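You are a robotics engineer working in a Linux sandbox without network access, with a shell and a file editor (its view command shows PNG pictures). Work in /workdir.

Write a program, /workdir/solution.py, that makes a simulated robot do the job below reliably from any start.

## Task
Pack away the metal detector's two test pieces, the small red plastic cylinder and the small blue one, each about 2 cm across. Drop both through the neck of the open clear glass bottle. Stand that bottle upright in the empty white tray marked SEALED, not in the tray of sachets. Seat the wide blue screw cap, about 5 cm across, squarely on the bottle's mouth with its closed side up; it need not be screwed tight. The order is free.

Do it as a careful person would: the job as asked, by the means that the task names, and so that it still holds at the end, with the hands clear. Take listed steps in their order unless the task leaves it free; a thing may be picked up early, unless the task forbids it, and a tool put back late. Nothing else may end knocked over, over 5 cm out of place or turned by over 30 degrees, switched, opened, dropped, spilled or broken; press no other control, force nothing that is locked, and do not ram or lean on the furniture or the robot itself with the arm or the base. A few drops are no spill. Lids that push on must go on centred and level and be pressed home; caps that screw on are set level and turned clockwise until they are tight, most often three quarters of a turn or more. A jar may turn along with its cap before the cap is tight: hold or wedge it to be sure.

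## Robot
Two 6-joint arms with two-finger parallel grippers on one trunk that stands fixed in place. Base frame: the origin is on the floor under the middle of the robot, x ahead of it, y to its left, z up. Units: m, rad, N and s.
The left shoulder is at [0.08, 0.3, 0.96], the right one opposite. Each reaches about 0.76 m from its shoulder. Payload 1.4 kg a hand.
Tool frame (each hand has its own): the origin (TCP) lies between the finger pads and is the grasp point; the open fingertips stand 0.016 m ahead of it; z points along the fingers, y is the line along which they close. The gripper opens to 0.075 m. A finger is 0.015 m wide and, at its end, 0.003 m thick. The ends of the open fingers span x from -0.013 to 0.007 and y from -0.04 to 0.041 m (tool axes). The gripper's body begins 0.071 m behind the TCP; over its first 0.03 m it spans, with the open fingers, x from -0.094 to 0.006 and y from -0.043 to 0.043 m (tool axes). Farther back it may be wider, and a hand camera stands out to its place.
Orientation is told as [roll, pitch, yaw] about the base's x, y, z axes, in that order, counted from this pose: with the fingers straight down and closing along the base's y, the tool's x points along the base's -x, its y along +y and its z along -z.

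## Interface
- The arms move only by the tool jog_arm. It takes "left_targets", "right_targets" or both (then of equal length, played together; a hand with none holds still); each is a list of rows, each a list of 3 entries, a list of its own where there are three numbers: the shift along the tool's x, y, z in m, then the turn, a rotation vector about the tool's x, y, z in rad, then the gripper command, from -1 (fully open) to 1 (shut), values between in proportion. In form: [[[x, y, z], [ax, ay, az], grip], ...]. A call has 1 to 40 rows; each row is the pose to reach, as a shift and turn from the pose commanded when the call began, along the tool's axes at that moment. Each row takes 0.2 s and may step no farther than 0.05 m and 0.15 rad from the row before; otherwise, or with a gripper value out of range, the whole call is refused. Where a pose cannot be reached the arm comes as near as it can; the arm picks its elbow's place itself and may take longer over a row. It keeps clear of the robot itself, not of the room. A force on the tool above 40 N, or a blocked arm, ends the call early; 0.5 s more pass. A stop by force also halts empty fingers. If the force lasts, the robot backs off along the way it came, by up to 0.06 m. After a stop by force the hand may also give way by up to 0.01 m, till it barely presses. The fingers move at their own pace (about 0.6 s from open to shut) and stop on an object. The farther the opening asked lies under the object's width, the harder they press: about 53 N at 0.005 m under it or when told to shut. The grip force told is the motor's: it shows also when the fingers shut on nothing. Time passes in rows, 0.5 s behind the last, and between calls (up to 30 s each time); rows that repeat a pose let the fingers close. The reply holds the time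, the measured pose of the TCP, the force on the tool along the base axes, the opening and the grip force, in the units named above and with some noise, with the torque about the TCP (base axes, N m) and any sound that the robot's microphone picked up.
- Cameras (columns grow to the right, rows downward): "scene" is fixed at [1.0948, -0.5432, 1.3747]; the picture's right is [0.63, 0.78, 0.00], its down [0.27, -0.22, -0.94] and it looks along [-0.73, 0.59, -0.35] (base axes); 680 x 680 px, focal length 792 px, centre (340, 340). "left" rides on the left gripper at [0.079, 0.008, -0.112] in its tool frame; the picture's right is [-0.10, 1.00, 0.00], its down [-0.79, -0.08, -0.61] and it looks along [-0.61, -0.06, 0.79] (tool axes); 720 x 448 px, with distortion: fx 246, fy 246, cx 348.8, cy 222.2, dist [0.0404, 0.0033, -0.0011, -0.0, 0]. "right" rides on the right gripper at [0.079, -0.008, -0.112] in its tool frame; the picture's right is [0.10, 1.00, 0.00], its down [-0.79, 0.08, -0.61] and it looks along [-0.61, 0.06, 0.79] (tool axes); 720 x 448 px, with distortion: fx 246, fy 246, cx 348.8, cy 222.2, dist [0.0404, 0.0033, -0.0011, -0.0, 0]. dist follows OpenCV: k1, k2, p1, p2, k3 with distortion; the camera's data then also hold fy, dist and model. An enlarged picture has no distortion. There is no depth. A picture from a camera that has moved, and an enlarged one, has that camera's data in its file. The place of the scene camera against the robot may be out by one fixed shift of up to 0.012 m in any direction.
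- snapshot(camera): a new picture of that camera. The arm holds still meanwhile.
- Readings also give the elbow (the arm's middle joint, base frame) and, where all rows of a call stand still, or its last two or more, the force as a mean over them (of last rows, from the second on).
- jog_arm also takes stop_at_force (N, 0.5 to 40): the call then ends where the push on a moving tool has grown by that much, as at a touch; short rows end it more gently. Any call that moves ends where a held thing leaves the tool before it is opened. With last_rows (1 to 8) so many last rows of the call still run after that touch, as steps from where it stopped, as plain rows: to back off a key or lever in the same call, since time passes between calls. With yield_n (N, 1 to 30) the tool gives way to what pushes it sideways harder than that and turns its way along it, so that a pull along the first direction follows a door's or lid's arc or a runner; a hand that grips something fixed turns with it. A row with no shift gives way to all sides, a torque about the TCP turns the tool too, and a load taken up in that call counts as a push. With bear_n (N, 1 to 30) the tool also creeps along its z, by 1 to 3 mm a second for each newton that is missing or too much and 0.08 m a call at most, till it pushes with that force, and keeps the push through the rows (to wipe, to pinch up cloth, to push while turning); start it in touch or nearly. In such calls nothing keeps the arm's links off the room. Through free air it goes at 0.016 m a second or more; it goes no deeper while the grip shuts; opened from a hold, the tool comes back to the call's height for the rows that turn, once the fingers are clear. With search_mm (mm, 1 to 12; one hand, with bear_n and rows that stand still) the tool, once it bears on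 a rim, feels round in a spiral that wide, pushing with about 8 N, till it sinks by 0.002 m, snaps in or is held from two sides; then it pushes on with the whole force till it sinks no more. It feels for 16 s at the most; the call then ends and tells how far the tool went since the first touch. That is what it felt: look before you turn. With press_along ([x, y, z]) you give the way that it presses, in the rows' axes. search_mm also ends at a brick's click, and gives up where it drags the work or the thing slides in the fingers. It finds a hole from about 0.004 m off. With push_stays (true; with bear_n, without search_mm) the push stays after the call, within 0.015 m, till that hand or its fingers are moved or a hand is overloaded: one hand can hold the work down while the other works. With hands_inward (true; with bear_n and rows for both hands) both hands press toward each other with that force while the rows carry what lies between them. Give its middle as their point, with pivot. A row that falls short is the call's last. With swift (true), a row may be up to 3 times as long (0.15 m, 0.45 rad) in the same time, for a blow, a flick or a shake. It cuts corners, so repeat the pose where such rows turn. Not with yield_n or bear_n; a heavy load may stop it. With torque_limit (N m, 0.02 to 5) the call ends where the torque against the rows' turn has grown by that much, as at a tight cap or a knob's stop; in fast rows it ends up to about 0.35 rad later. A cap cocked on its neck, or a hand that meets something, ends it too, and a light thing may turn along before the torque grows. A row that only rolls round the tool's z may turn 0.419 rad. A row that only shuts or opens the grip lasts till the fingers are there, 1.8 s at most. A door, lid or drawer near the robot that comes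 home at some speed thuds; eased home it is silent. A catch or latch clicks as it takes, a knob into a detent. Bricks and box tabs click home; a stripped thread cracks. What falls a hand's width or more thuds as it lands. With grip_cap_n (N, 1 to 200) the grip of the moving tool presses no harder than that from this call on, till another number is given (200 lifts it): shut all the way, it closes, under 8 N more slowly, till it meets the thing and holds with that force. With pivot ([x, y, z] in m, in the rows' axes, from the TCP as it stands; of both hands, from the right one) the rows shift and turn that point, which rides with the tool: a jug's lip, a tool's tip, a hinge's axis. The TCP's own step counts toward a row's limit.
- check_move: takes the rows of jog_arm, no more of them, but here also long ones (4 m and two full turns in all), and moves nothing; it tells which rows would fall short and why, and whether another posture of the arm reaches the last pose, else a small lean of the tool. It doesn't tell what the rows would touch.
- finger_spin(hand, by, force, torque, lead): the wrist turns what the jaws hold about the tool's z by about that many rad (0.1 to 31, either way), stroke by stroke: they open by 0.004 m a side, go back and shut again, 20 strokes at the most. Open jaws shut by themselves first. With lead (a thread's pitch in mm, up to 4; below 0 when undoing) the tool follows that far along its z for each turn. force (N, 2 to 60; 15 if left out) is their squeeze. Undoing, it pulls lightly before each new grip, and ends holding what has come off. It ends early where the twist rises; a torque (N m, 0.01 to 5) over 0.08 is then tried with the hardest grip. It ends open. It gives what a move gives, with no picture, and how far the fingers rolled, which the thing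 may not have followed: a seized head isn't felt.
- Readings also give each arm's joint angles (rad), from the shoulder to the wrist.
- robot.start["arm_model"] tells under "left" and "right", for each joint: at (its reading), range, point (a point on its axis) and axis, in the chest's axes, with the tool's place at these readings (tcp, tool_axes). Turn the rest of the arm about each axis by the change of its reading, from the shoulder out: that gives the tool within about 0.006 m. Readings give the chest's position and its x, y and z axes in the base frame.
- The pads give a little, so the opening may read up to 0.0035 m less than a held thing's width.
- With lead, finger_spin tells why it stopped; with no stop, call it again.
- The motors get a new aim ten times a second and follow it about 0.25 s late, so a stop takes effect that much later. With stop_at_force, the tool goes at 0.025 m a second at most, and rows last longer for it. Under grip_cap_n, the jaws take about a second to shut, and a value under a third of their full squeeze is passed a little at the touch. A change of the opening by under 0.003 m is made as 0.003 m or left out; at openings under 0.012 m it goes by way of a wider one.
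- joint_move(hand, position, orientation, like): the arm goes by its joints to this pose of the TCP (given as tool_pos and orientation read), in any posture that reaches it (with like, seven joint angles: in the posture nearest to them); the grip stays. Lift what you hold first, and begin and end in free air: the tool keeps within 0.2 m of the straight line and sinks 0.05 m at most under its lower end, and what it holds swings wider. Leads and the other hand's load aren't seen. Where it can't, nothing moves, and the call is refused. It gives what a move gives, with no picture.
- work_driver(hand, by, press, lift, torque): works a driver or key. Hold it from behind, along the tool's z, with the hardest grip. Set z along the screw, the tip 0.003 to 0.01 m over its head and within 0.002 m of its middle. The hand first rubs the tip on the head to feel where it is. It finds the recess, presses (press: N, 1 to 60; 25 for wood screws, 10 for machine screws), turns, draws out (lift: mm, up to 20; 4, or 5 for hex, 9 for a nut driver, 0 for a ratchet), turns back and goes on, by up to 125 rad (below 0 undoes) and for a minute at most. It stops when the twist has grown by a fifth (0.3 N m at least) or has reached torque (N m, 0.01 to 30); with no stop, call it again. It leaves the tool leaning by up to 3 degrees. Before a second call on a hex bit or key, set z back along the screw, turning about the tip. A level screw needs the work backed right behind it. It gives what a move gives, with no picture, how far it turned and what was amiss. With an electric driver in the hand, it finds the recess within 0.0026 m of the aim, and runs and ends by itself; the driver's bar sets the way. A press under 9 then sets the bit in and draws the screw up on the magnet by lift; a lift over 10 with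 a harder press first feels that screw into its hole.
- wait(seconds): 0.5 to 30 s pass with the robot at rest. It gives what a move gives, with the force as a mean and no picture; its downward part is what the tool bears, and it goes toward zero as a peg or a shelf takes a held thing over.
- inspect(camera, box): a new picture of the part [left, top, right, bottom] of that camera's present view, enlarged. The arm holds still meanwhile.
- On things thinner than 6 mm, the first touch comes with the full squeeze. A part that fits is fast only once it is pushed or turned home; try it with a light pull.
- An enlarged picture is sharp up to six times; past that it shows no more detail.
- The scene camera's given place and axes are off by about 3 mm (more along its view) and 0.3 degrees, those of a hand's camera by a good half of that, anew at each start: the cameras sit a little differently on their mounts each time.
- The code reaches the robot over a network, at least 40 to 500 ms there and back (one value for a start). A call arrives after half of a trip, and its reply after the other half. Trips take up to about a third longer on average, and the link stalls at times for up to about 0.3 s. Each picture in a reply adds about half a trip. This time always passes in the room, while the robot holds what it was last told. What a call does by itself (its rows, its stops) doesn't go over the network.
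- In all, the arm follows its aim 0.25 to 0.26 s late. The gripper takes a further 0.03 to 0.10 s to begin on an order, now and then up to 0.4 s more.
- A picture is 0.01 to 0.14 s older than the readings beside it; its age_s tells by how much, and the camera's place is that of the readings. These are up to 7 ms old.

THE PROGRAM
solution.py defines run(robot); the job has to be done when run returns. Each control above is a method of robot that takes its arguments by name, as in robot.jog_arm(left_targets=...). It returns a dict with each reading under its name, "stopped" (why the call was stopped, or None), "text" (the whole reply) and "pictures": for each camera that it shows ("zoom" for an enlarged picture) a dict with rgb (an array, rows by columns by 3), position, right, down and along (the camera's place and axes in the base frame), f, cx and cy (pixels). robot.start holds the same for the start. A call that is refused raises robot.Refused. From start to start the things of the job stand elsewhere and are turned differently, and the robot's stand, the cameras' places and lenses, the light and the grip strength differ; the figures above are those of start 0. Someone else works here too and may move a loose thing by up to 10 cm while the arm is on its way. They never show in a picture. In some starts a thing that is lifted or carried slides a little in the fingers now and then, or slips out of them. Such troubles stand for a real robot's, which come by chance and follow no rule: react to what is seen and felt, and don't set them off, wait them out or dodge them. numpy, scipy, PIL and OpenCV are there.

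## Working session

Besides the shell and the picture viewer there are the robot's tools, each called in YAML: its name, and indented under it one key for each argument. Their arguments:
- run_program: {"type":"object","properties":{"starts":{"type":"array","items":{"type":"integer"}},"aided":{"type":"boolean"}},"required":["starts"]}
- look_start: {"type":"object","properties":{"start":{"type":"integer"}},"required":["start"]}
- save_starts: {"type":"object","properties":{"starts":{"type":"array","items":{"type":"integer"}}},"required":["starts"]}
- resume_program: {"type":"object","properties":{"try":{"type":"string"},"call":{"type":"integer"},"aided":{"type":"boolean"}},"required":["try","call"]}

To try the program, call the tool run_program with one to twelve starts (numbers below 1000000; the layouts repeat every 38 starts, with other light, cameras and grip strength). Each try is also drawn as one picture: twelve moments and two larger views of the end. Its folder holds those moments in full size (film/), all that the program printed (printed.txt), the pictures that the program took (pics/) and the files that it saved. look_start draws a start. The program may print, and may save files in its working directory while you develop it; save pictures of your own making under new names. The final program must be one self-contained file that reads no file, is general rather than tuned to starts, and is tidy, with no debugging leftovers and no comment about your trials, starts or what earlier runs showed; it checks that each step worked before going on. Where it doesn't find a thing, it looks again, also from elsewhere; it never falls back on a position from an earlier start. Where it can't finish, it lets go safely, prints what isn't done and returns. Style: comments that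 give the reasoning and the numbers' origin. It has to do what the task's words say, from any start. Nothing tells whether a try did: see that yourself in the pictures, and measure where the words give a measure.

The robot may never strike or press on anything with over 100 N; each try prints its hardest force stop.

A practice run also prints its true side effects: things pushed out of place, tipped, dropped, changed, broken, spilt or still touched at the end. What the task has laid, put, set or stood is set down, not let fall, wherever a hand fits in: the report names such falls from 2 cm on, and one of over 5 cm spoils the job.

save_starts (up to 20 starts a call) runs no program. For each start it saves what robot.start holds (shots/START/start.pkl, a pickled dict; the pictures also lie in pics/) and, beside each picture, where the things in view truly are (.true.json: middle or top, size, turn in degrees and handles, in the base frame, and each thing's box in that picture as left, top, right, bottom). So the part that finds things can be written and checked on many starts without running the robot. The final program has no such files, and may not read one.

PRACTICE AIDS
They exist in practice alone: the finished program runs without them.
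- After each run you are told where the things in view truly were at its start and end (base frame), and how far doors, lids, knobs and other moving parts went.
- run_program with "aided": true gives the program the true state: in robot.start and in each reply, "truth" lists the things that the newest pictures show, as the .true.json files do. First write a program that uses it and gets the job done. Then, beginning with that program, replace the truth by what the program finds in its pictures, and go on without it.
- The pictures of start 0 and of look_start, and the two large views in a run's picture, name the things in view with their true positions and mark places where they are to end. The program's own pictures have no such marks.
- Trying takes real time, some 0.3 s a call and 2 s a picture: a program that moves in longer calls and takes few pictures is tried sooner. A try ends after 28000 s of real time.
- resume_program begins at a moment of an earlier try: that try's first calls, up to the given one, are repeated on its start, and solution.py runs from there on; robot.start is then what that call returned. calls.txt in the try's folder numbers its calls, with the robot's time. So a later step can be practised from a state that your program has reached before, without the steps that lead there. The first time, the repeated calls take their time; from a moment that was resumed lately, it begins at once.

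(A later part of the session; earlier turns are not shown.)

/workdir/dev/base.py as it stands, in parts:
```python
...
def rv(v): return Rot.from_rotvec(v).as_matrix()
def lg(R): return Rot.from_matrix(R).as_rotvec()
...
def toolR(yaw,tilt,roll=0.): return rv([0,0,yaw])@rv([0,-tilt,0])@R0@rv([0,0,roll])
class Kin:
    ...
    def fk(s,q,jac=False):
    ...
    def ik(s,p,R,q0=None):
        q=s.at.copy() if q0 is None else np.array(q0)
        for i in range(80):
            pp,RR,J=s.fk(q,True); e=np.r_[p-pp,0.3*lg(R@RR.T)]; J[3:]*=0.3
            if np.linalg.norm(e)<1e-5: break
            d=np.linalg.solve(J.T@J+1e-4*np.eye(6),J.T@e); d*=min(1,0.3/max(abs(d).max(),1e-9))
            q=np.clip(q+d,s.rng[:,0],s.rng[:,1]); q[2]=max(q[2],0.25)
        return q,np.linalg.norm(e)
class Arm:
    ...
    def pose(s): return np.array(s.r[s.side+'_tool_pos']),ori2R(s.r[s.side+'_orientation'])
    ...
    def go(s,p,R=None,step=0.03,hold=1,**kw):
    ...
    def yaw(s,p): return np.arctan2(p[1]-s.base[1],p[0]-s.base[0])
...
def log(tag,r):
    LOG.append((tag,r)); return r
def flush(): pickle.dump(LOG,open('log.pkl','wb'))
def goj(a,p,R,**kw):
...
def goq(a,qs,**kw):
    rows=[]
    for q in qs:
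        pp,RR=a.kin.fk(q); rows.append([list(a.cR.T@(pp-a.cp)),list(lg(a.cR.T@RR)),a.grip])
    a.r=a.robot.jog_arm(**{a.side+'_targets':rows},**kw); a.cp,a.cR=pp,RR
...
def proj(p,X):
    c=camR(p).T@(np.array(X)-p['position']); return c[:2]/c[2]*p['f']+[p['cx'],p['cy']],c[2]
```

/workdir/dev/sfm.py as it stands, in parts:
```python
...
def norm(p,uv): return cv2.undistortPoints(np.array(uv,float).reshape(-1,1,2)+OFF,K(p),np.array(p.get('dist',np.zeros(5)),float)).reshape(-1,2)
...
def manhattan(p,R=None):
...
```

run_program:
  starts: [5]
  aided: true

```text
start 5: the program ran to its end; ended at 63 s after 68 calls; force stops 0; side effects: lab bottle/cap lies loose on lab bottle, it isn't pressed or screwed on; picture: runs/004_start5/film.png
truly, at the start (base frame, m): test piece middle [0.579, 0.059, 0.891], turned 132.0 degrees; lab bottle middle [0.62, 0.239, 0.948], turned 67.0 degrees; test piece middle [0.49, 0.202, 0.891], turned 118.0 degrees; tray middle [0.57, -0.189, 0.9], turned -13.0 degrees; cap middle [0.53, 0.26, 0.893], turned 90.0 degrees; powder sachet middle [0.529, 0.346, 0.888], turned 89.0 degrees; powder sachet middle [0.527, 0.417, 0.888], turned 88.0 degrees; powder sachet middle [0.527, 0.417, 0.896], turned 87.0 degrees; powder sachet middle [0.614, 0.346, 0.896], turned 92.0 degrees; powder sachet middle [0.527, 0.484, 0.888], turned 93.0 degrees; powder sachet middle [0.527, 0.484, 0.896], turned 90.0 degrees; tray middle [0.57, 0.45, 0.895], turned -90.0 degrees; powder sachet middle [0.615, 0.415, 0.896], turned 90.0 degrees; powder sachet middle [0.526, 0.553, 0.888], turned 91.0 degrees; powder sachet middle [0.614, 0.484, 0.888], turned 89.0 degrees; powder sachet middle [0.614, 0.484, 0.896], turned 89.0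 degrees
truly, at the end (base frame, m): test piece middle [0.579, 0.059, 0.891], turned 132.0 degrees; lab bottle middle [0.62, 0.239, 0.948], turned 67.0 degrees; test piece middle [0.49, 0.202, 0.891], turned 118.0 degrees; tray middle [0.57, -0.189, 0.9], turned -13.0 degrees; cap middle [0.53, 0.26, 0.893], turned 90.0 degrees; powder sachet middle [0.529, 0.346, 0.888], turned 89.0 degrees; powder sachet middle [0.614, 0.346, 0.896], turned 92.0 degrees; powder sachet middle [0.614, 0.346, 0.888], turned 92.0 degrees; powder sachet middle [0.527, 0.417, 0.896], turned 87.0 degrees; powder sachet middle [0.527, 0.417, 0.888], turned 88.0 degrees; powder sachet middle [0.615, 0.415, 0.896], turned 90.0 degrees; powder sachet middle [0.615, 0.415, 0.888], turned 89.0 degrees; tray middle [0.57, 0.45, 0.895], turned -90.0 degrees; powder sachet middle [0.527, 0.484, 0.896], turned 90.0 degrees; powder sachet middle [0.527, 0.484, 0.888], turned 93.0 degrees; powder sachet middle [0.614, 0.484, 0.896], turned 89.0 degrees
```

```bash
cd /workdir; python3 - <<'E'
exec(open('/workdir/dev/base.py').read())
np.set_printoptions(suppress=True,linewidth=160)
L=pickle.load(open('runs/004_start5/log.pkl','rb')); k=Kin(L[0][1],'left')
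ims=[]
for t,r in L:
    if t=='fr':
        d,q,q0,qm,(p,R),F,tm=r
        print(d,((qm-q0)*1e3*np.array([1,-1,1,-1,1,1])).round(0).astype(int),((k.fk(qm)[0]-p)*1e3).round(1) if d%40==0 else '')
    if t in('zoom','snap'):
        for c,p in r['pictures'].items():
            print(c,p['rgb'].shape,p['f'],p['cx'],p['cy']); ims.append(p['rgb'][:,:,::-1])
z=[cv2.resize(i[::-1,::-1],(720,450)) for i in ims[3:]]
cv2.imwrite('dev/v.jpg',np.vstack([np.hstack([z[0],z[1]]),np.hstack([z[3],z[5]]),np.hstack([z[6],z[8]])]))
cv2.imwrite('dev/v2.jpg',np.hstack([cv2.resize(i,(500,500)) for i in ims[:3]]))
E
```

```text
zoom (680, 680, 3) 4488.7 -500.4 343.4
zoom (680, 680, 3) 9334.5 -1444.4 770.2
zoom (680, 680, 3) 10017.5 -727.0 58.7
0 [-2 21 29  1 -5 -2] [ 0.5 -0.3 -0.3]
4 [ 0 17 15 -1 -4 -2] 
8 [ 5 12  2  1  7  5] 
12 [ 8 12  2  1  9  7] 
16 [10 14 10 10  7 10] 
20 [17 14 22 20 21 14] 
24 [20 14 22 20 22 16] 
28 [26 14 22 20 24 19] 
32 [29 21 31 34 26 30] 
36 [31 21 31 32 29 31] 
40 [36 28 42 39 36 35] [-0.1 -0.4 -0.6]
36 [34 28 42 39 36 35] 
32 [33 26 22 24 31 30] 
28 [31 28 24 24 29 30] 
24 [27 28 28 25 28 28] 
20 [24 26 29 27 26 28] 
16 [19 19 10 10 21 19] 
12 [15 19 17 17 19 19] 
8 [12 12  8  5 12 10] 
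4 [ 7 12  8  5  9  9] 
0 [ 3 12  8  5  7  7] [0.4 0.  0.1]
-4 [-2  5 -4 -4  2 -2] 
-8 [-4  5 -4 -4  0 -3] 
-12 [ -9  -9 -11  -8  -7  -9] 
-16 [-13  -9  -4  -6  -9 -10] 
-20 [-21 -14 -16 -20 -23 -14] 
-24 [-25 -14 -16 -18 -26 -17] 
-28 [-30 -19 -25 -29 -30 -26] 
-32 [-32 -19 -25 -29 -30 -28] 
-36 [-35 -25 -26 -29 -32 -31] 
-40 [-39 -32 -35 -34 -37 -40] [ 0.4  0.1 -0.4]
-36 [-37 -32 -37 -36 -37 -38] 
-32 [-35 -30 -32 -29 -37 -38] 
-28 [-34 -30 -32 -30 -35 -37] 
-24 [-27 -30 -32 -30 -26 -31] 
-20 [-23 -30 -28 -22 -23 -23] 
-16 [-21 -30 -30 -25 -21 -23] 
-12 [-18 -28 -25 -18 -21 -19] 
-8 [-14 -26 -23 -16 -16 -10] 
-4 [ -9 -26 -23 -16 -14  -9] 
0 [ -2 -18 -11  -9  -5  -2] [ 0.1 -0.7 -0.6]
4 [  1 -18 -12  -9  -2   0] 
8 [ 7 -9 -5 -4  5  5] 
12 [ 8 -9 -5 -6  7  5] 
16 [12 -2  7  6 10 17] 
20 [13 -2  7  6 10 17] 
20 [13 -2  7  6 10 17] 
20 [13 -2  7  6 10 17] 
20 [13 -2  7  6 10 17] 
left (448, 720, 3) 246.0 348.8 222.2
zoom (450, 720, 3) 1117.4 395.6 797.9
left (448, 720, 3) 246.0 348.8 222.2
zoom (450, 720, 3) 1112.4 367.1 503.6
left (448, 720, 3) 246.0 348.8 222.2
zoom (450, 720, 3) 1108.2 332.3 218.5
left (448, 720, 3) 246.0 348.8 222.2
zoom (450, 720, 3) 1111.7 311.8 32.4
zoom (450, 720, 3) 654.7 341.7 250.4
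```

View /workdir/dev/v.jpg

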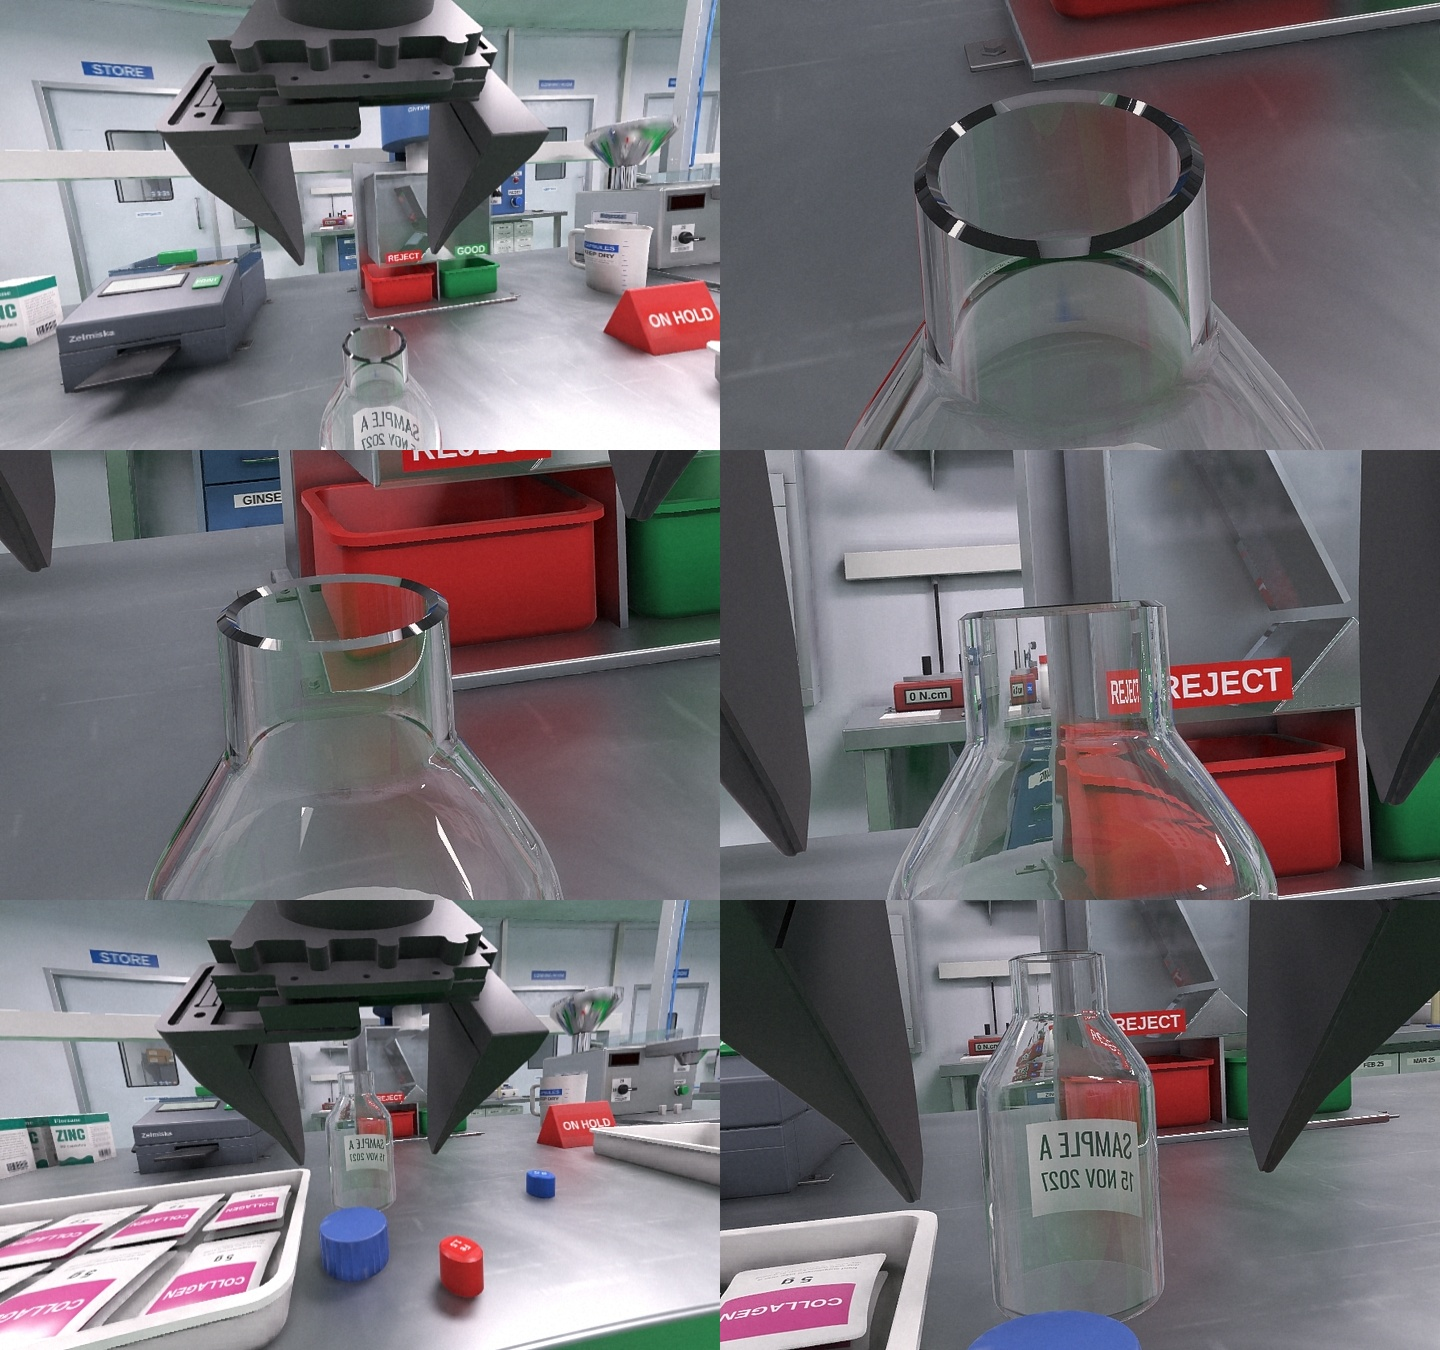

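View /workdir/dev/v2.jpg

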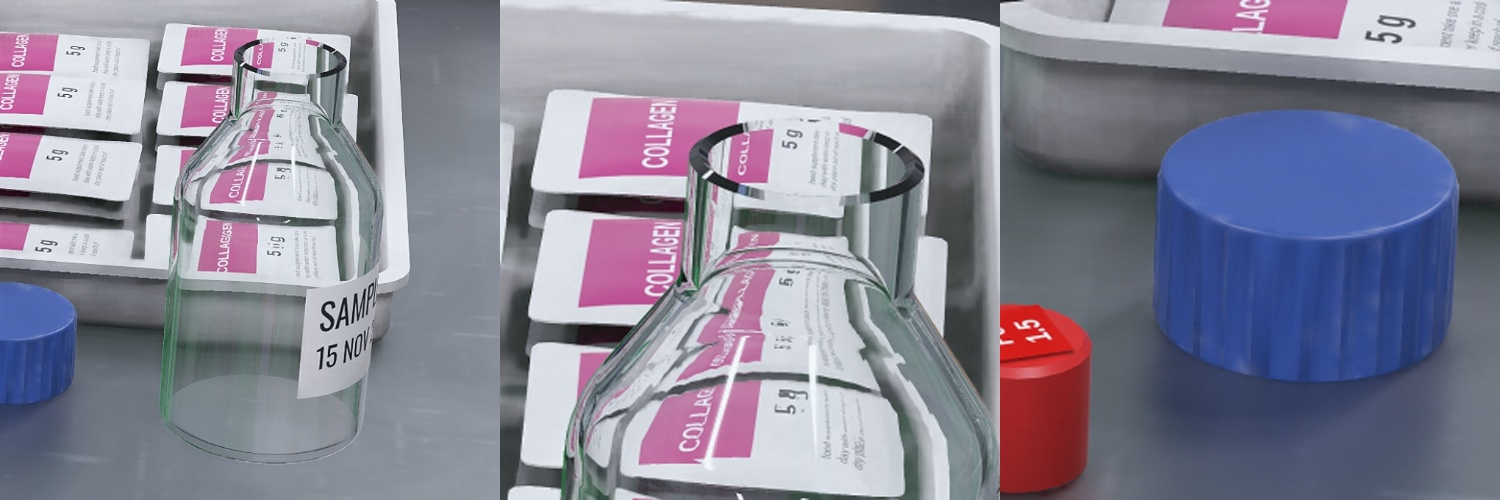

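```bash
cd /workdir; cat > dev/e4.py <<'E'
def run(robot):
    log('start',{k:v for k,v in robot.start.items() if k!='pictures'})
    a=Arm(robot,'right'); rng=np.random.default_rng(0)
    a.go([0.30,-0.3,1.03],toolR(0,0.3))
    goj(a,np.array([0.33,-0.3,1.09]),toolR(0,0.6))
    def err(p,R):
        pp,RR=a.pose(); return np.r_[(pp-p)*1e3,np.degrees(lg(RR@R.T))]
    for mode in ('plain','dither'):
      for k in range(4):
        p=np.array([0.06+[0.5,0.6,0.55,0.61][k],-0.3+rng.uniform(-.03,.03),1.04]); R=toolR(a.yaw(p),np.radians([42,52,45,53][k])); goj(a,p+[-0.04,0.03,0.02],R); goj(a,p,R)
        E=[err(p,R)]
        for i in range(6):
            pp,RR=a.pose()
            if mode=='plain': a.go(a.cp+0.7*(p-pp),rv(0.5*lg(R@RR.T))@a.cR,hold=0)
            else:
                q,_=a.kin.ik(a.cp+(0.6*(p-pp) if i else 0),a.cR,a.q()); A=np.array([5,12,8,6,6,6])*1e-3*[1,1,-1,1,1,1]
                goq(a,[q+A*s for s in (1,1,-1,-1,.8,.8,-.6,-.6,.4,-.3,0)])
            E.append(err(p,R))
        log(mode,np.array(E))
        if mode=='plain':
            E=[]
            for i in range(12):
                pp,RR=a.pose(); c=0.5*(p-pp)*[1,1,0]*(k>=2)
                p=p-[0,0,0.002]; a.go(a.cp+c-[0,0,0.002],hold=0); E.append(np.r_[err(p,R)[:3],a.r['right_force']])
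            log('down',np.array(E))
    flush()
E
cat dev/base.py dev/e4.py > solution.py
```

```text
(no output)
```

run_program:
  starts: [5]
  aided: true

```text
start 5: the program ran to its end; ended at 157 s after 114 calls; force stops 0; side effects: lab bottle/cap lies loose on lab bottle, it isn't pressed or screwed on; picture: runs/005_start5/film.png
truly, at the start (base frame, m): test piece middle [0.579, 0.059, 0.891], turned 132.0 degrees; lab bottle middle [0.62, 0.239, 0.948], turned 67.0 degrees; test piece middle [0.49, 0.202, 0.891], turned 118.0 degrees; tray middle [0.57, -0.189, 0.9], turned -13.0 degrees; cap middle [0.53, 0.26, 0.893], turned 90.0 degrees; powder sachet middle [0.529, 0.346, 0.888], turned 89.0 degrees; powder sachet middle [0.527, 0.417, 0.888], turned 88.0 degrees; powder sachet middle [0.527, 0.417, 0.896], turned 87.0 degrees; powder sachet middle [0.614, 0.346, 0.896], turned 92.0 degrees; powder sachet middle [0.527, 0.484, 0.888], turned 93.0 degrees; powder sachet middle [0.527, 0.484, 0.896], turned 90.0 degrees; tray middle [0.57, 0.45, 0.895], turned -90.0 degrees; powder sachet middle [0.615, 0.415, 0.896], turned 90.0 degrees; powder sachet middle [0.526, 0.553, 0.888], turned 91.0 degrees; powder sachet middle [0.614, 0.484, 0.888], turned 89.0 degrees; powder sachet middle [0.614, 0.484, 0.896], turned 89.0 degrees
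truly, at the end (base frame, m): test piece middle [0.579, 0.059, 0.891], turned 132.0 degrees; lab bottle middle [0.62, 0.239, 0.948], turned 67.0 degrees; test piece middle [0.49, 0.202, 0.891], turned 118.0 degrees; tray middle [0.57, -0.189, 0.9], turned -13.0 degrees; cap middle [0.53, 0.26, 0.893], turned 90.0 degrees; powder sachet middle [0.527, 0.417, 0.896], turned 87.0 degrees; status sign middle [0.75, -0.19, 0.917], turned 90.0 degrees; powder sachet middle [0.527, 0.484, 0.888], turned 93.0 degrees; powder sachet middle [0.527, 0.484, 0.896], turned 90.0 degrees; tray middle [0.57, 0.45, 0.895], turned -90.0 degrees; powder sachet middle [0.615, 0.415, 0.896], turned 90.0 degrees; top-up jug middle [0.92, -0.32, 0.945], turned 180.0 degrees; powder sachet middle [0.526, 0.553, 0.888], turned 91.0 degrees; powder sachet middle [0.614, 0.484, 0.888], turned 89.0 degrees; powder sachet middle [0.614, 0.484, 0.896], turned 89.0 degrees; powder sachet middle [0.611, 0.554, 0.888], turned 88.0 degrees
```

```bash
cd /workdir; python3 - <<'E'
import pickle,numpy as np
np.set_printoptions(suppress=True,linewidth=160)
for t,E in pickle.load(open('runs/005_start5/log.pkl','rb'))[1:]:
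    print(t,' | '.join(' '.join('%.1f'%v for v in E[:,i]) for i in ([0,1,2,5] if t=='down' else [0,1,2])))
E
```

```text
plain -6.9 1.9 2.0 1.8 -0.1 -0.1 0.6 | 0.9 0.6 0.3 0.3 0.3 -0.0 -0.6 | -2.0 2.2 1.8 1.3 0.1 0.1 -0.3
down 0.4 0.5 0.2 0.8 1.2 1.3 1.3 1.2 0.8 1.7 1.6 1.2 | -1.3 -1.3 -1.3 -1.3 -1.1 -1.6 -1.8 -1.8 -1.9 -1.1 -1.5 -1.3 | 0.0 -0.9 -2.5 -1.2 -0.9 -1.7 -2.1 -2.3 -3.4 -2.3 -3.5 -4.5 | 4.0 2.9 2.2 2.7 3.8 3.9 2.8 2.6 1.7 3.2 2.4 1.8
plain -0.9 -0.1 0.6 -0.1 -0.3 0.2 0.8 | -0.7 -0.5 0.1 -0.1 0.4 0.1 1.1 | 5.9 4.6 1.8 -3.9 -2.7 -0.8 0.8
down 0.4 0.3 0.5 1.0 0.4 0.2 1.1 0.6 1.1 1.2 0.2 0.3 | 0.4 -0.3 0.1 0.3 0.8 0.1 1.3 0.1 0.3 0.5 -0.1 0.6 | -0.4 -1.3 -1.3 -2.3 -4.6 -6.6 -5.0 -7.2 -7.6 -8.7 -10.8 -11.3 | 4.7 4.2 -1.1 0.5 2.5 2.0 3.6 2.6 4.3 1.2 1.7 2.2
plain 0.9 0.8 -0.4 -0.7 -0.1 -0.1 -0.2 | -0.2 0.4 0.7 -0.1 0.1 -0.4 -0.3 | 2.7 2.5 -3.1 -2.4 1.4 1.2 0.3
down -0.5 -0.7 0.1 -0.3 0.1 -0.0 0.3 0.7 -0.0 0.1 -0.6 -0.4 | -0.3 -0.3 -0.2 0.2 0.1 -0.2 -0.2 -0.5 0.2 -0.1 -0.5 0.0 | -1.7 -4.2 -3.4 -5.2 -5.7 -7.2 -7.1 -7.4 -8.1 -7.7 -7.6 -7.0 | 1.7 2.2 3.1 2.0 2.0 2.3 1.7 1.9 3.8 2.6 1.4 3.0
plain -0.5 -0.5 -1.0 0.5 0.4 1.5 1.0 | -1.0 -0.7 1.3 0.1 0.0 -0.5 -0.1 | 4.5 4.5 -1.5 -0.8 -0.5 -1.6 -5.0
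down -0.2 -0.4 0.0 -0.1 -0.9 -0.4 0.1 0.3 -0.1 -0.3 -0.2 0.2 | 0.7 -0.1 -0.3 -0.3 0.1 -0.3 0.4 0.0 0.3 -0.5 0.3 0.0 | -9.1 -8.0 -7.0 -8.1 -12.6 -10.6 -9.8 -12.1 -11.7 -11.6 -12.4 -10.0 | -1.6 2.0 2.8 2.5 2.1 4.4 0.9 3.2 3.2 3.0 2.3 3.6
dither -3.8 -0.1 0.4 0.0 -1.1 0.5 0.4 | 0.7 0.4 -0.8 0.0 0.7 -0.8 -0.6 | -1.7 -1.0 -0.8 -1.0 0.3 1.6 -1.5
dither -1.7 0.1 -0.6 0.4 -0.3 -0.6 0.5 | 1.0 0.2 -0.1 -0.1 -0.4 0.7 -1.0 | 3.4 3.4 -0.5 -1.3 -1.4 -1.7 4.3
dither -2.1 0.2 -0.4 -0.0 -0.0 0.5 0.5 | 0.2 -0.1 -0.1 0.3 0.0 -0.7 0.1 | 3.4 -2.7 -2.1 1.8 -0.6 1.9 -1.4
dither 0.1 0.0 -0.1 -0.2 0.2 -0.7 0.4 | 1.3 1.3 -0.5 -0.9 -0.9 -0.1 -0.6 | 5.5 -0.5 -2.8 1.3 2.9 -3.0 3.1
```

```bash
cd /workdir; python3 - <<'E'
exec(open('/workdir/dev/base.py').read())
L=pickle.load(open('runs/004_start5/log.pkl','rb'))
P=[p for t,r in L if t in('zoom','snap') for c,p in r['pictures'].items()]
B=np.array([0.62,0.239,0.88])
print('scene bottle mm/px',1e3*proj(P[0],B+[0,0,.05])[1]/P[0]['f'],'neck',1e3*proj(P[1],B+[0,0,.134])[1]/P[1]['f'],'cap',1e3*proj(P[2],[0.53,0.26,0.9])[1]/P[2]['f'])
# rectify the side-on zooms onto the vertical plane through the bottle's axis
import sys; sys.path.insert(0,'dev'); from sfm import manhattan
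out=[]
for snap,z in ((P[7],P[8]),(P[9],P[11])):
    R,_=manhattan(snap); u=B-z['position']; u[2]=0; u/=np.linalg.norm(u); v=np.cross(u,[0,0,1])
    a,b=np.meshgrid(np.arange(-50,50,0.16)*1e-3,np.arange(150,-15,-0.16)*1e-3)
    c=(B+a[...,None]*v+b[...,None]*[0,0,1]-z['position'])@R
    uv=(c[...,:2]/c[...,2:]*z['f']+[z['cx'],z['cy']]).astype(np.float32)
    im=cv2.remap(z['rgb'][:,:,::-1].copy(),uv,None,1)
    for k in range(0,151,10):
        y=int((150-k)/0.16); cv2.line(im,(0,y),(40,y),(0,255,255),1); cv2.putText(im,str(k),(42,y+4),0,0.4,(0,255,255))
    out.append(im)
cv2.imwrite('dev/v.jpg',np.hstack(out))
E
```

```text
scene bottle mm/px 0.2517912128823799 neck 0.11726403033088902 cap 0.117481465520154
```

View /workdir/dev/v.jpg

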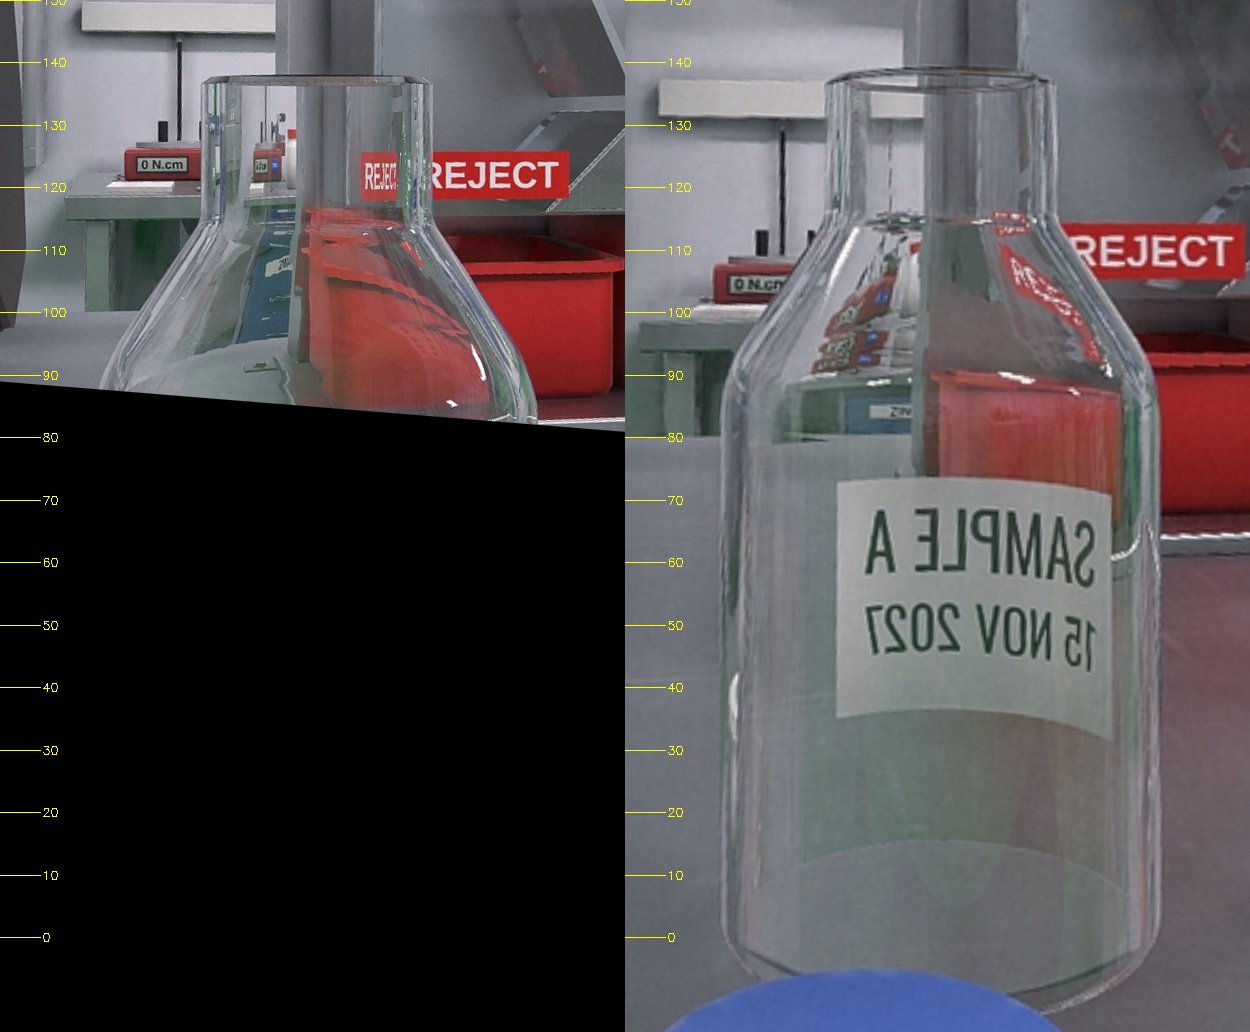

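```bash
cd /workdir; mkdir -p src; cat > src/a_head.py <<'E'
"""Pack two test pieces into a glass bottle, stand it in the SEALED tray and cap it."""
import itertools

import cv2
import numpy as np
from scipy import ndimage
from scipy.spatial.transform import Rotation

UP = np.array([0.0, 0.0, 1.0])
LEVEL = np.array([1.0, 1.0, 0.0])  # multiply by this to drop a vector's height
DEG = np.pi / 180

TABLE = 0.88
PIECE = ((0.0105, -0.011), (0.0115, -0.010), (0.0115, 0.010), (0.0105, 0.011))
CAP = ((0.0238, -0.013), (0.0238, 0.0115), (0.0223, 0.013))
SHAPES = {"red piece": PIECE, "blue piece": PIECE, "cap": CAP}
BORE, NECK, BODY, BOTTLE_HEIGHT = 0.016, 0.0185, 0.035, 0.136
BOTTLE = ((BORE, 0.0), (NECK, -0.0015), (NECK, -0.022), (0.032, -0.044), (BODY, -0.054), (BODY, -0.132))


def turn(vector):
    """Rotation matrix of a rotation vector."""
    return cv2.Rodrigues(np.asarray(vector, float))[0]


def rotvec(matrix):
    return Rotation.from_matrix(matrix).as_rotvec()


def length(vectors):
    return np.linalg.norm(vectors, axis=-1)


def unit(vectors):
    return vectors / np.maximum(length(vectors), 1e-12)[..., None]


def heading(yaw):
    """Level unit vector(s) at this angle from the base's x."""
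    return np.stack([np.cos(yaw), np.sin(yaw), 0 * yaw], -1)


def swing(source, target):
    """The shortest rotation that takes one unit vector to another."""
    axis = np.cross(source, target)
    return turn(unit(axis) * np.arctan2(length(axis), source @ target))


def lean(axis):
    """Angle of an axis from the vertical."""
    return np.arccos(min(1.0, abs(axis[2])))

E
cat > src/b_view.py <<'E'

# ---------------------------------------------------------------- pictures

class View:
    """A picture with its camera's place (eye) and axes (columns: right, down, along)."""

    def __init__(self, picture):
        self.rgb = np.ascontiguousarray(picture["rgb"], np.uint8)
        self.eye = np.array(picture["position"], float)
        axes = np.column_stack([picture["right"], picture["down"], picture["along"]])
        self.axes = Rotation.from_matrix(axes).as_matrix()
        self.f = float(picture["f"])
        # The centre is counted from the picture's corner; arrays count from the first pixel's middle.
        self.centre = np.array([picture["cx"], picture["cy"]]) - 0.5
        self.dist = np.array(picture.get("dist", np.zeros(5)), float)
        self.size = np.array(self.rgb.shape[1::-1])
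        self.white = np.ones(3)
        self.open = np.ones(self.rgb.shape[:2], bool)  # False where the gripper hides the room

    def project(self, points):
        local = (points - self.eye) @ self.axes
        xy = np.clip(local[..., :2] / np.maximum(local[..., 2:], 1e-3), -4, 4)
        if self.dist.any():
            k1, k2, p1, p2, k3 = self.dist
            r2 = (xy ** 2).sum(-1, keepdims=True)
            skew = np.array([p2, p1])
            xy = xy * (1 + r2 * (k1 + r2 * (k2 + r2 * k3)) + 2 * (xy @ skew)[..., None]) + r2 * skew
        return xy * self.f + self.centre

    def rays(self, pixels):
        """Unit directions, in the base frame, through these pixels."""
        xy = (np.asarray(pixels, float).reshape(-1, 1, 2) - self.centre) / self.f
        xy = cv2.undistortPoints(xy, np.eye(3), self.dist)[:, 0]
        return unit(np.c_[xy, np.ones(len(xy))]) @ self.axes.T

    def look_up(self, image, pixels):
        """Nearest values of an image; zero outside it."""
        u, v = np.moveaxis(np.rint(pixels).astype(int), -1, 0)
        inside = (u >= 0) & (v >= 0) & (u < self.size[0]) & (v < self.size[1])
        return (image[v * inside, u * inside].T * inside.T).T

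    def sees(self, points):
        return self.look_up(self.open, self.project(points))

    def scale(self, point):
        """Pixels to the metre at this point."""
        return self.f / max((point - self.eye) @ self.axes[:, 2], 0.02)


def room_turn(view, doubt):
    """The rotation that makes the room's straight edges run along the base axes."""
    grey = cv2.cvtColor(view.rgb, cv2.COLOR_RGB2GRAY)
    found = cv2.createLineSegmentDetector().detect(grey)[0]
    if found is None:
        return np.eye(3)
    ends = found.reshape(-1, 2, 2)
    span = length(ends[:, 0] - ends[:, 1])
    keep = (span > 18) & view.look_up(view.open, ends.mean(1))
    if keep.sum() < 10:
        return np.eye(3)
    # Each edge and the eye span a plane, which holds the axis that the edge runs along.
    normals = unit(np.cross(view.rays(ends[keep, 0]), view.rays(ends[keep, 1])))
    trust = (np.minimum(span[keep], 100) / 30) ** 1.5 / 0.012 ** 2
    total = np.zeros(3)
    for gate in np.geomspace(max(doubt, 0.015), 0.006, 14):
        turned = normals @ turn(total).T
        axis = np.eye(3)[np.abs(turned).argmin(1)]
        miss, slope = (turned * axis).sum(1), np.cross(turned, axis)
        weighted = slope.T * trust / (1 + (miss / gate) ** 2) ** 2
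        total -= np.linalg.solve(weighted @ slope + np.eye(3) / doubt ** 2, weighted @ miss + total / doubt ** 2)
    return turn(total)


def white_of(view):
    """The camera's colour cast: walls and steel, which fill most of any picture, are grey."""
    pixels = view.rgb[view.open][::7].astype(float)
    pixels = pixels[(pixels.max(1) < 250) & (pixels.min(1) > 50) & (pixels.min(1) > 0.5 * pixels.max(1))]
    return np.median(pixels / pixels.mean(1, keepdims=True), axis=0) if len(pixels) else np.ones(3)


def tint(rgb, name):
    """How far the thing's own colour outweighs the others: 0 for grey, about 0.6 on the things."""
    red, green, blue = np.moveaxis(rgb, -1, 0)
    own, other = (red, np.maximum(green, blue)) if name == "red piece" else (blue, np.maximum(red, green))
    return (own - other) / (own + 12)


def edge_field(view, blur):
    """Per pixel, the edge's direction as a doubled angle, with a length that saturates at 1."""
    image = cv2.GaussianBlur(view.rgb.astype(np.float32), (0, 0), blur)
    gx, gy = (cv2.Sobel(image, -1, *order, scale=0.125) for order in ((1, 0), (0, 1)))
    field = np.dstack([(gx * gx - gy * gy).mean(2), (2 * gx * gy).mean(2)])
    power = length(field)
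    floor = max(12 * np.percentile(power[::3, ::3], 30), (1.5 / blur) ** 2)
    return field / (power + floor)[..., None] * view.open[..., None]


def edge_match(view, field, points, tangents):
    """For each model point, how well an edge of the picture runs along its tangent (-1 to 1)."""
    pixels = view.project(points)
    tx, ty = np.moveaxis(unit(view.project(points + 1e-3 * tangents) - pixels), -1, 0)
    seen = view.look_up(field, pixels)
    return seen[..., 0] * (ty * ty - tx * tx) - seen[..., 1] * 2 * tx * ty


def ring(radius, height, count):
    """Points and tangents of a level circle."""
    spokes = heading(np.arange(count) * 2 * np.pi / count)
    return radius * spokes + height * UP, np.cross(UP, spokes)


def cylinder_outline(view, shape, centre, axis, count=90):
    """Points on a cylinder's silhouette, evenly spaced in the picture, with their outward normals there."""
    points = centre + np.vstack([ring(r, z, 120)[0] for r, z in shape]) @ swing(UP, axis).T
    pixels = view.project(points)
    hull = cv2.convexHull(pixels.astype(np.float32), returnPoints=False).ravel()
    hull = np.r_[hull, hull[0]]
    sides = np.diff(pixels[hull], axis=0)
    way = np.r_[0, np.cumsum(length(sides))]
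    marks = (np.arange(count) + 0.5) * way[-1] / count
    normals = unit(sides[np.searchsorted(way, marks) - 1]) @ [[0, -1], [1, 0]]
    return np.column_stack([np.interp(marks, way, column) for column in points[hull].T]), normals


def bottle_edges(eye, mouths, parts, count):
    """Points and tangents on the rim's two circles and on both flanks of the profile's first parts."""
    mouths = np.asarray(mouths)[..., None, :]
    points, tangents = [], []
    for radius, height in BOTTLE[:2]:
        offsets, along = ring(radius, height, 4 * count)
        points.append(mouths + offsets)
        tangents.append(0 * mouths + along)
    toward = (eye - mouths) * LEVEL
    across = np.cross(UP, unit(toward))
    for (r0, z0), (r1, z1) in zip(BOTTLE[1:1 + parts], BOTTLE[2:]):
        share = (np.arange(count) + 0.5) / count
        radius, height, flare = r0 + share * (r1 - r0), z0 + share * (z1 - z0), (r1 - r0) / (z1 - z0)
        # On the silhouette the surface's normal is square to the line of sight.
        cos = np.clip((radius + flare * (eye[2] - mouths[..., 2] - height)) / length(toward), -1, 1)[..., None]
        for side in (-1, 1):
            spoke = cos * unit(toward) + side * np.sqrt(1 - cos ** 2) * across
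            points.append(mouths + radius[:, None] * spoke + height[:, None] * UP)
            tangents.append(UP + flare * spoke)
    return np.concatenate(points, -2), np.concatenate(tangents, -2)


def snap_to_edges(view, outline, centre, axis, reach, free_axis=False, name=None):
    """Shift (and lean) a model until its outline lies on the picture's edges."""
    image = cv2.GaussianBlur((view.rgb / view.white).astype(np.float32), (0, 0), 0.8)
    for window in np.geomspace(max(reach, 4), 4, 8):
        points, normals = outline(centre, axis)
        pixels = view.project(points)
        steps = np.arange(-int(window) - 3, int(window) + 4)
        probes = pixels[:, None] + steps[:, None] * normals[:, None]
        along = (normals @ [[0, 1], [-1, 0]])[:, None]
        colours = np.mean([cv2.remap(image, (probes + k * along).astype(np.float32), None, cv2.INTER_LINEAR,
                                     borderMode=cv2.BORDER_REPLICATE) for k in (-2, 0, 2)], axis=0)
        strength = length(np.gradient(colours, axis=1))
        if name:
            own = np.clip(tint(colours, name) / 0.3, 0.05, 1)
            strength *= np.roll(own, 3, axis=1) * (1.3 - np.roll(own, -3, axis=1))
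        best = 3 + (strength * np.exp(-(steps / window) ** 2))[:, 3:-3].argmax(1)
        before, peak, after = (strength[np.arange(len(best)), best + k] for k in (-1, 0, 1))
        miss = steps[best] + np.clip(0.5 * (after - before) / np.maximum(2 * peak - before - after, 1e-3), -1, 1)
        clear = peak ** 2 / (peak ** 2 + 2.0 ** 2) * view.sees(points)
        motions = list(np.eye(3)) + [np.cross(pin, points - centre) / 0.02 for pin in np.eye(3) if free_axis]
        slope = np.column_stack([((view.project(points + 1e-4 * m) - pixels) * normals).sum(1) / 1e-4 for m in motions])
        step = np.zeros(len(motions))
        for gate in (window, window / 2, window / 3, window / 4):
            weighted = slope.T * clear / (1 + ((miss - slope @ step) / gate) ** 2) ** 2
            step = np.linalg.solve(weighted @ slope + np.eye(len(step)) / 0.01 ** 2, weighted @ miss)
        centre = centre + step[:3]
        if free_axis:
            axis = turn(step[3:] / 0.02) @ axis
    return centre, axis, np.mean(clear * (np.abs(miss - slope @ step) < 1.5))


def fit_cylinder(view, name, centre, axis=UP, free_axis=False, reach=0.003):
    def outline(centre, axis):
        return cylinder_outline(view, SHAPES[name], centre, axis)
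    return snap_to_edges(view, outline, centre, axis, reach * view.scale(centre), free_axis, name)


def peaks(score, spacing, count):
    """Indices of the highest local maxima, best first."""
    found = np.argwhere((score == ndimage.maximum_filter(score, spacing)) & (score > 0))
    return [tuple(index) for index in found[np.argsort(-score[tuple(found.T)])[:count]]]


def seek_cylinder(view, name, guess, axis=UP, free_axis=False):
    """Find a cylinder anywhere in an enlarged picture: slide its silhouette over the colour, then fit."""
    colour = np.clip((tint(cv2.blur(view.rgb, (3, 3)) / view.white, name) - 0.1) / 0.2, 0, 1).astype(np.float32)
    pixel = view.project(guess)
    outline = view.project(cylinder_outline(view, SHAPES[name], guess, axis, 40)[0]) - pixel
    half = int(1.3 * np.abs(outline).max()) + 2
    inner, outer = (cv2.fillConvexPoly(np.zeros((2 * half + 1,) * 2, np.float32),
                                       np.rint(grow * outline + half).astype(np.int32), 1) for grow in (1, 1.3))
    stamp = inner / inner.sum() - 0.7 * (outer - inner) / (outer - inner).sum()
    score = cv2.filter2D(colour, -1, stamp, borderType=cv2.BORDER_REPLICATE)
    starts = [view.eye + view.rays([u, v])[0] * length(guess - view.eye) for v, u in peaks(score - 0.25, half, 2)]
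    return max((fit_cylinder(view, name, start, axis, free_axis) for start in starts + [guess]), key=lambda fit: fit[2])


def seek_mouth(view, guess, depth_doubt):
    """Find the bottle's mouth anywhere in an enlarged picture, by the edges of its rim and neck."""
    def outline(mouth, _):
        points, tangents = bottle_edges(view.eye, mouth, 1, 14)
        return points, unit(view.project(points + 1e-4 * tangents) - view.project(points)) @ [[0, -1], [1, 0]]

    scale, distance = view.scale(guess), length(guess - view.eye)
    stride = max(1, int(round(0.0003 * scale)))
    field = edge_field(view, max(1.0, 0.7 * stride))[::stride, ::stride]
    pad = int(0.04 * scale / stride)
    rows, columns = field.shape[:2]
    cos, sin = (np.pad(field[..., k], pad) for k in (0, 1))
    starts = []
    # Steps of 2.5 % in distance change the rim's radius by less than half a millimetre.
    count = int(np.ceil(depth_doubt / distance / 0.025))
    for ratio in 1.025 ** np.arange(-count, count + 1):
        mouth = view.eye + ratio * (guess - view.eye)
        points, normals = outline(mouth, UP)
        offsets = np.clip(np.rint((view.project(points) - view.project(mouth)) / stride).astype(int) + pad, 0, 2 * pad)
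        score = np.zeros((rows, columns), np.float32)
        for (u, v), (nx, ny) in zip(offsets, normals.tolist()):
            score += (nx * nx - ny * ny) * cos[v:v + rows, u:u + columns] + 2 * nx * ny * sin[v:v + rows, u:u + columns]
        v, u = np.unravel_index(score.argmax(), score.shape)
        ray = view.rays([u * stride, v * stride])[0]
        starts.append((score[v, u], view.eye + ray * ((mouth - view.eye) @ view.axes[:, 2]) / (ray @ view.axes[:, 2])))
    fits = []
    for _, start in sorted(starts, key=lambda start: -start[0])[:3]:
        mouth = snap_to_edges(view, outline, start, UP, 0.0007 * scale)[0]
        fits.append((mouth, UP, mouth_quality(view, mouth)))
    return max(fits, key=lambda fit: fit[2])


def mouth_quality(view, mouth):
    return edge_match(view, edge_field(view, 1.0), *bottle_edges(view.eye, mouth, 1, 20)).mean()

E
cat > dev/draw.py <<'E'
def draw(view,pts,im=None,col=(0,255,255)):
    im=view.rgb[:,:,::-1].copy() if im is None else im
    for p in view.project(pts): cv2.circle(im,(int(p[0]*16),int(p[1]*16)),16,col,-1,cv2.LINE_AA,4)
    return im
def montage(ims,cols,size,fn='/workdir/dev/v.jpg',labels=None):
    out=[]
    for k,i in enumerate(ims):
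        s=min(size[0]/i.shape[1],size[1]/i.shape[0]); j=cv2.resize(i,None,fx=s,fy=s,interpolation=cv2.INTER_AREA)[:size[1],:size[0]]
        c=np.zeros((size[1],size[0],3),np.uint8); c[:j.shape[0],:j.shape[1]]=j
        if labels: cv2.putText(c,labels[k],(4,16),0,0.5,(0,0,0),3); cv2.putText(c,labels[k],(4,16),0,0.5,(0,255,255),1)
        out.append(c)
    while len(out)%cols: out.append(out[0]*0)
    cv2.imwrite(fn,np.vstack([np.hstack(out[i:i+cols]) for i in range(0,len(out),cols)]))
np.set_printoptions(suppress=True,linewidth=170,precision=4)
E
python3 - <<'E'
import pickle,time
for f in ('src/a_head.py','src/b_view.py','dev/draw.py'): exec(open(f).read())
L=pickle.load(open('runs/004_start5/log.pkl','rb'))
P=[View(p) for t,r in L if t in('zoom','snap') for c,p in r['pictures'].items()]
M=np.array([0.62,0.239,1.016]); ims=[]
for i in (3,5,7,9):
    P[i].open[170:,130:570]=False
    T=room_turn(P[i],0.08); print(np.degrees(rotvec(T))); P[i+1].axes=T@P[i+1].axes; P[i].axes=T@P[i].axes
for i in (1,4,6,8,10):
    t=time.time(); m,_,q=seek_mouth(P[i],M,0.015); print(i,(m-M)*1e3,q,time.time()-t)
    ims.append(draw(P[i],bottle_edges(P[i].eye,m,4,10)[0]))
C=np.array([0.53,0.26,0.893]); t=time.time()
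c,a,q=seek_cylinder(P[2],'cap',C); print((c-C)*1e3,q,time.time()-t); ims.append(draw(P[2],cylinder_outline(P[2],CAP,c,a)[0]))
montage(ims,3,(560,400))
E
```

```text
[-0.5974 -0.6736 -0.8367]
[-0.6113 -0.5142 -1.0325]
[-0.368  -0.6582 -0.8753]
[-0.5449 -0.6413 -1.0049]
1 [7.7183 2.6689 3.0028] 0.5321796796939131 0.17950010299682617
4 [ 4.4079 -1.3034 -2.605 ] 0.6006014922018865 0.16947007179260254
6 [10.7778 -1.9879 -2.7635] 0.5057065100654685 0.17426657676696777
8 [13.4433 -1.8531  2.4459] 0.6285356910425722 0.18388676643371582
10 [13.3317 -3.1208  3.3846] 0.579984301373023 0.29174160957336426
[ 8.4094  5.5268 -0.4218] 0.5921983 0.06448483467102051
```

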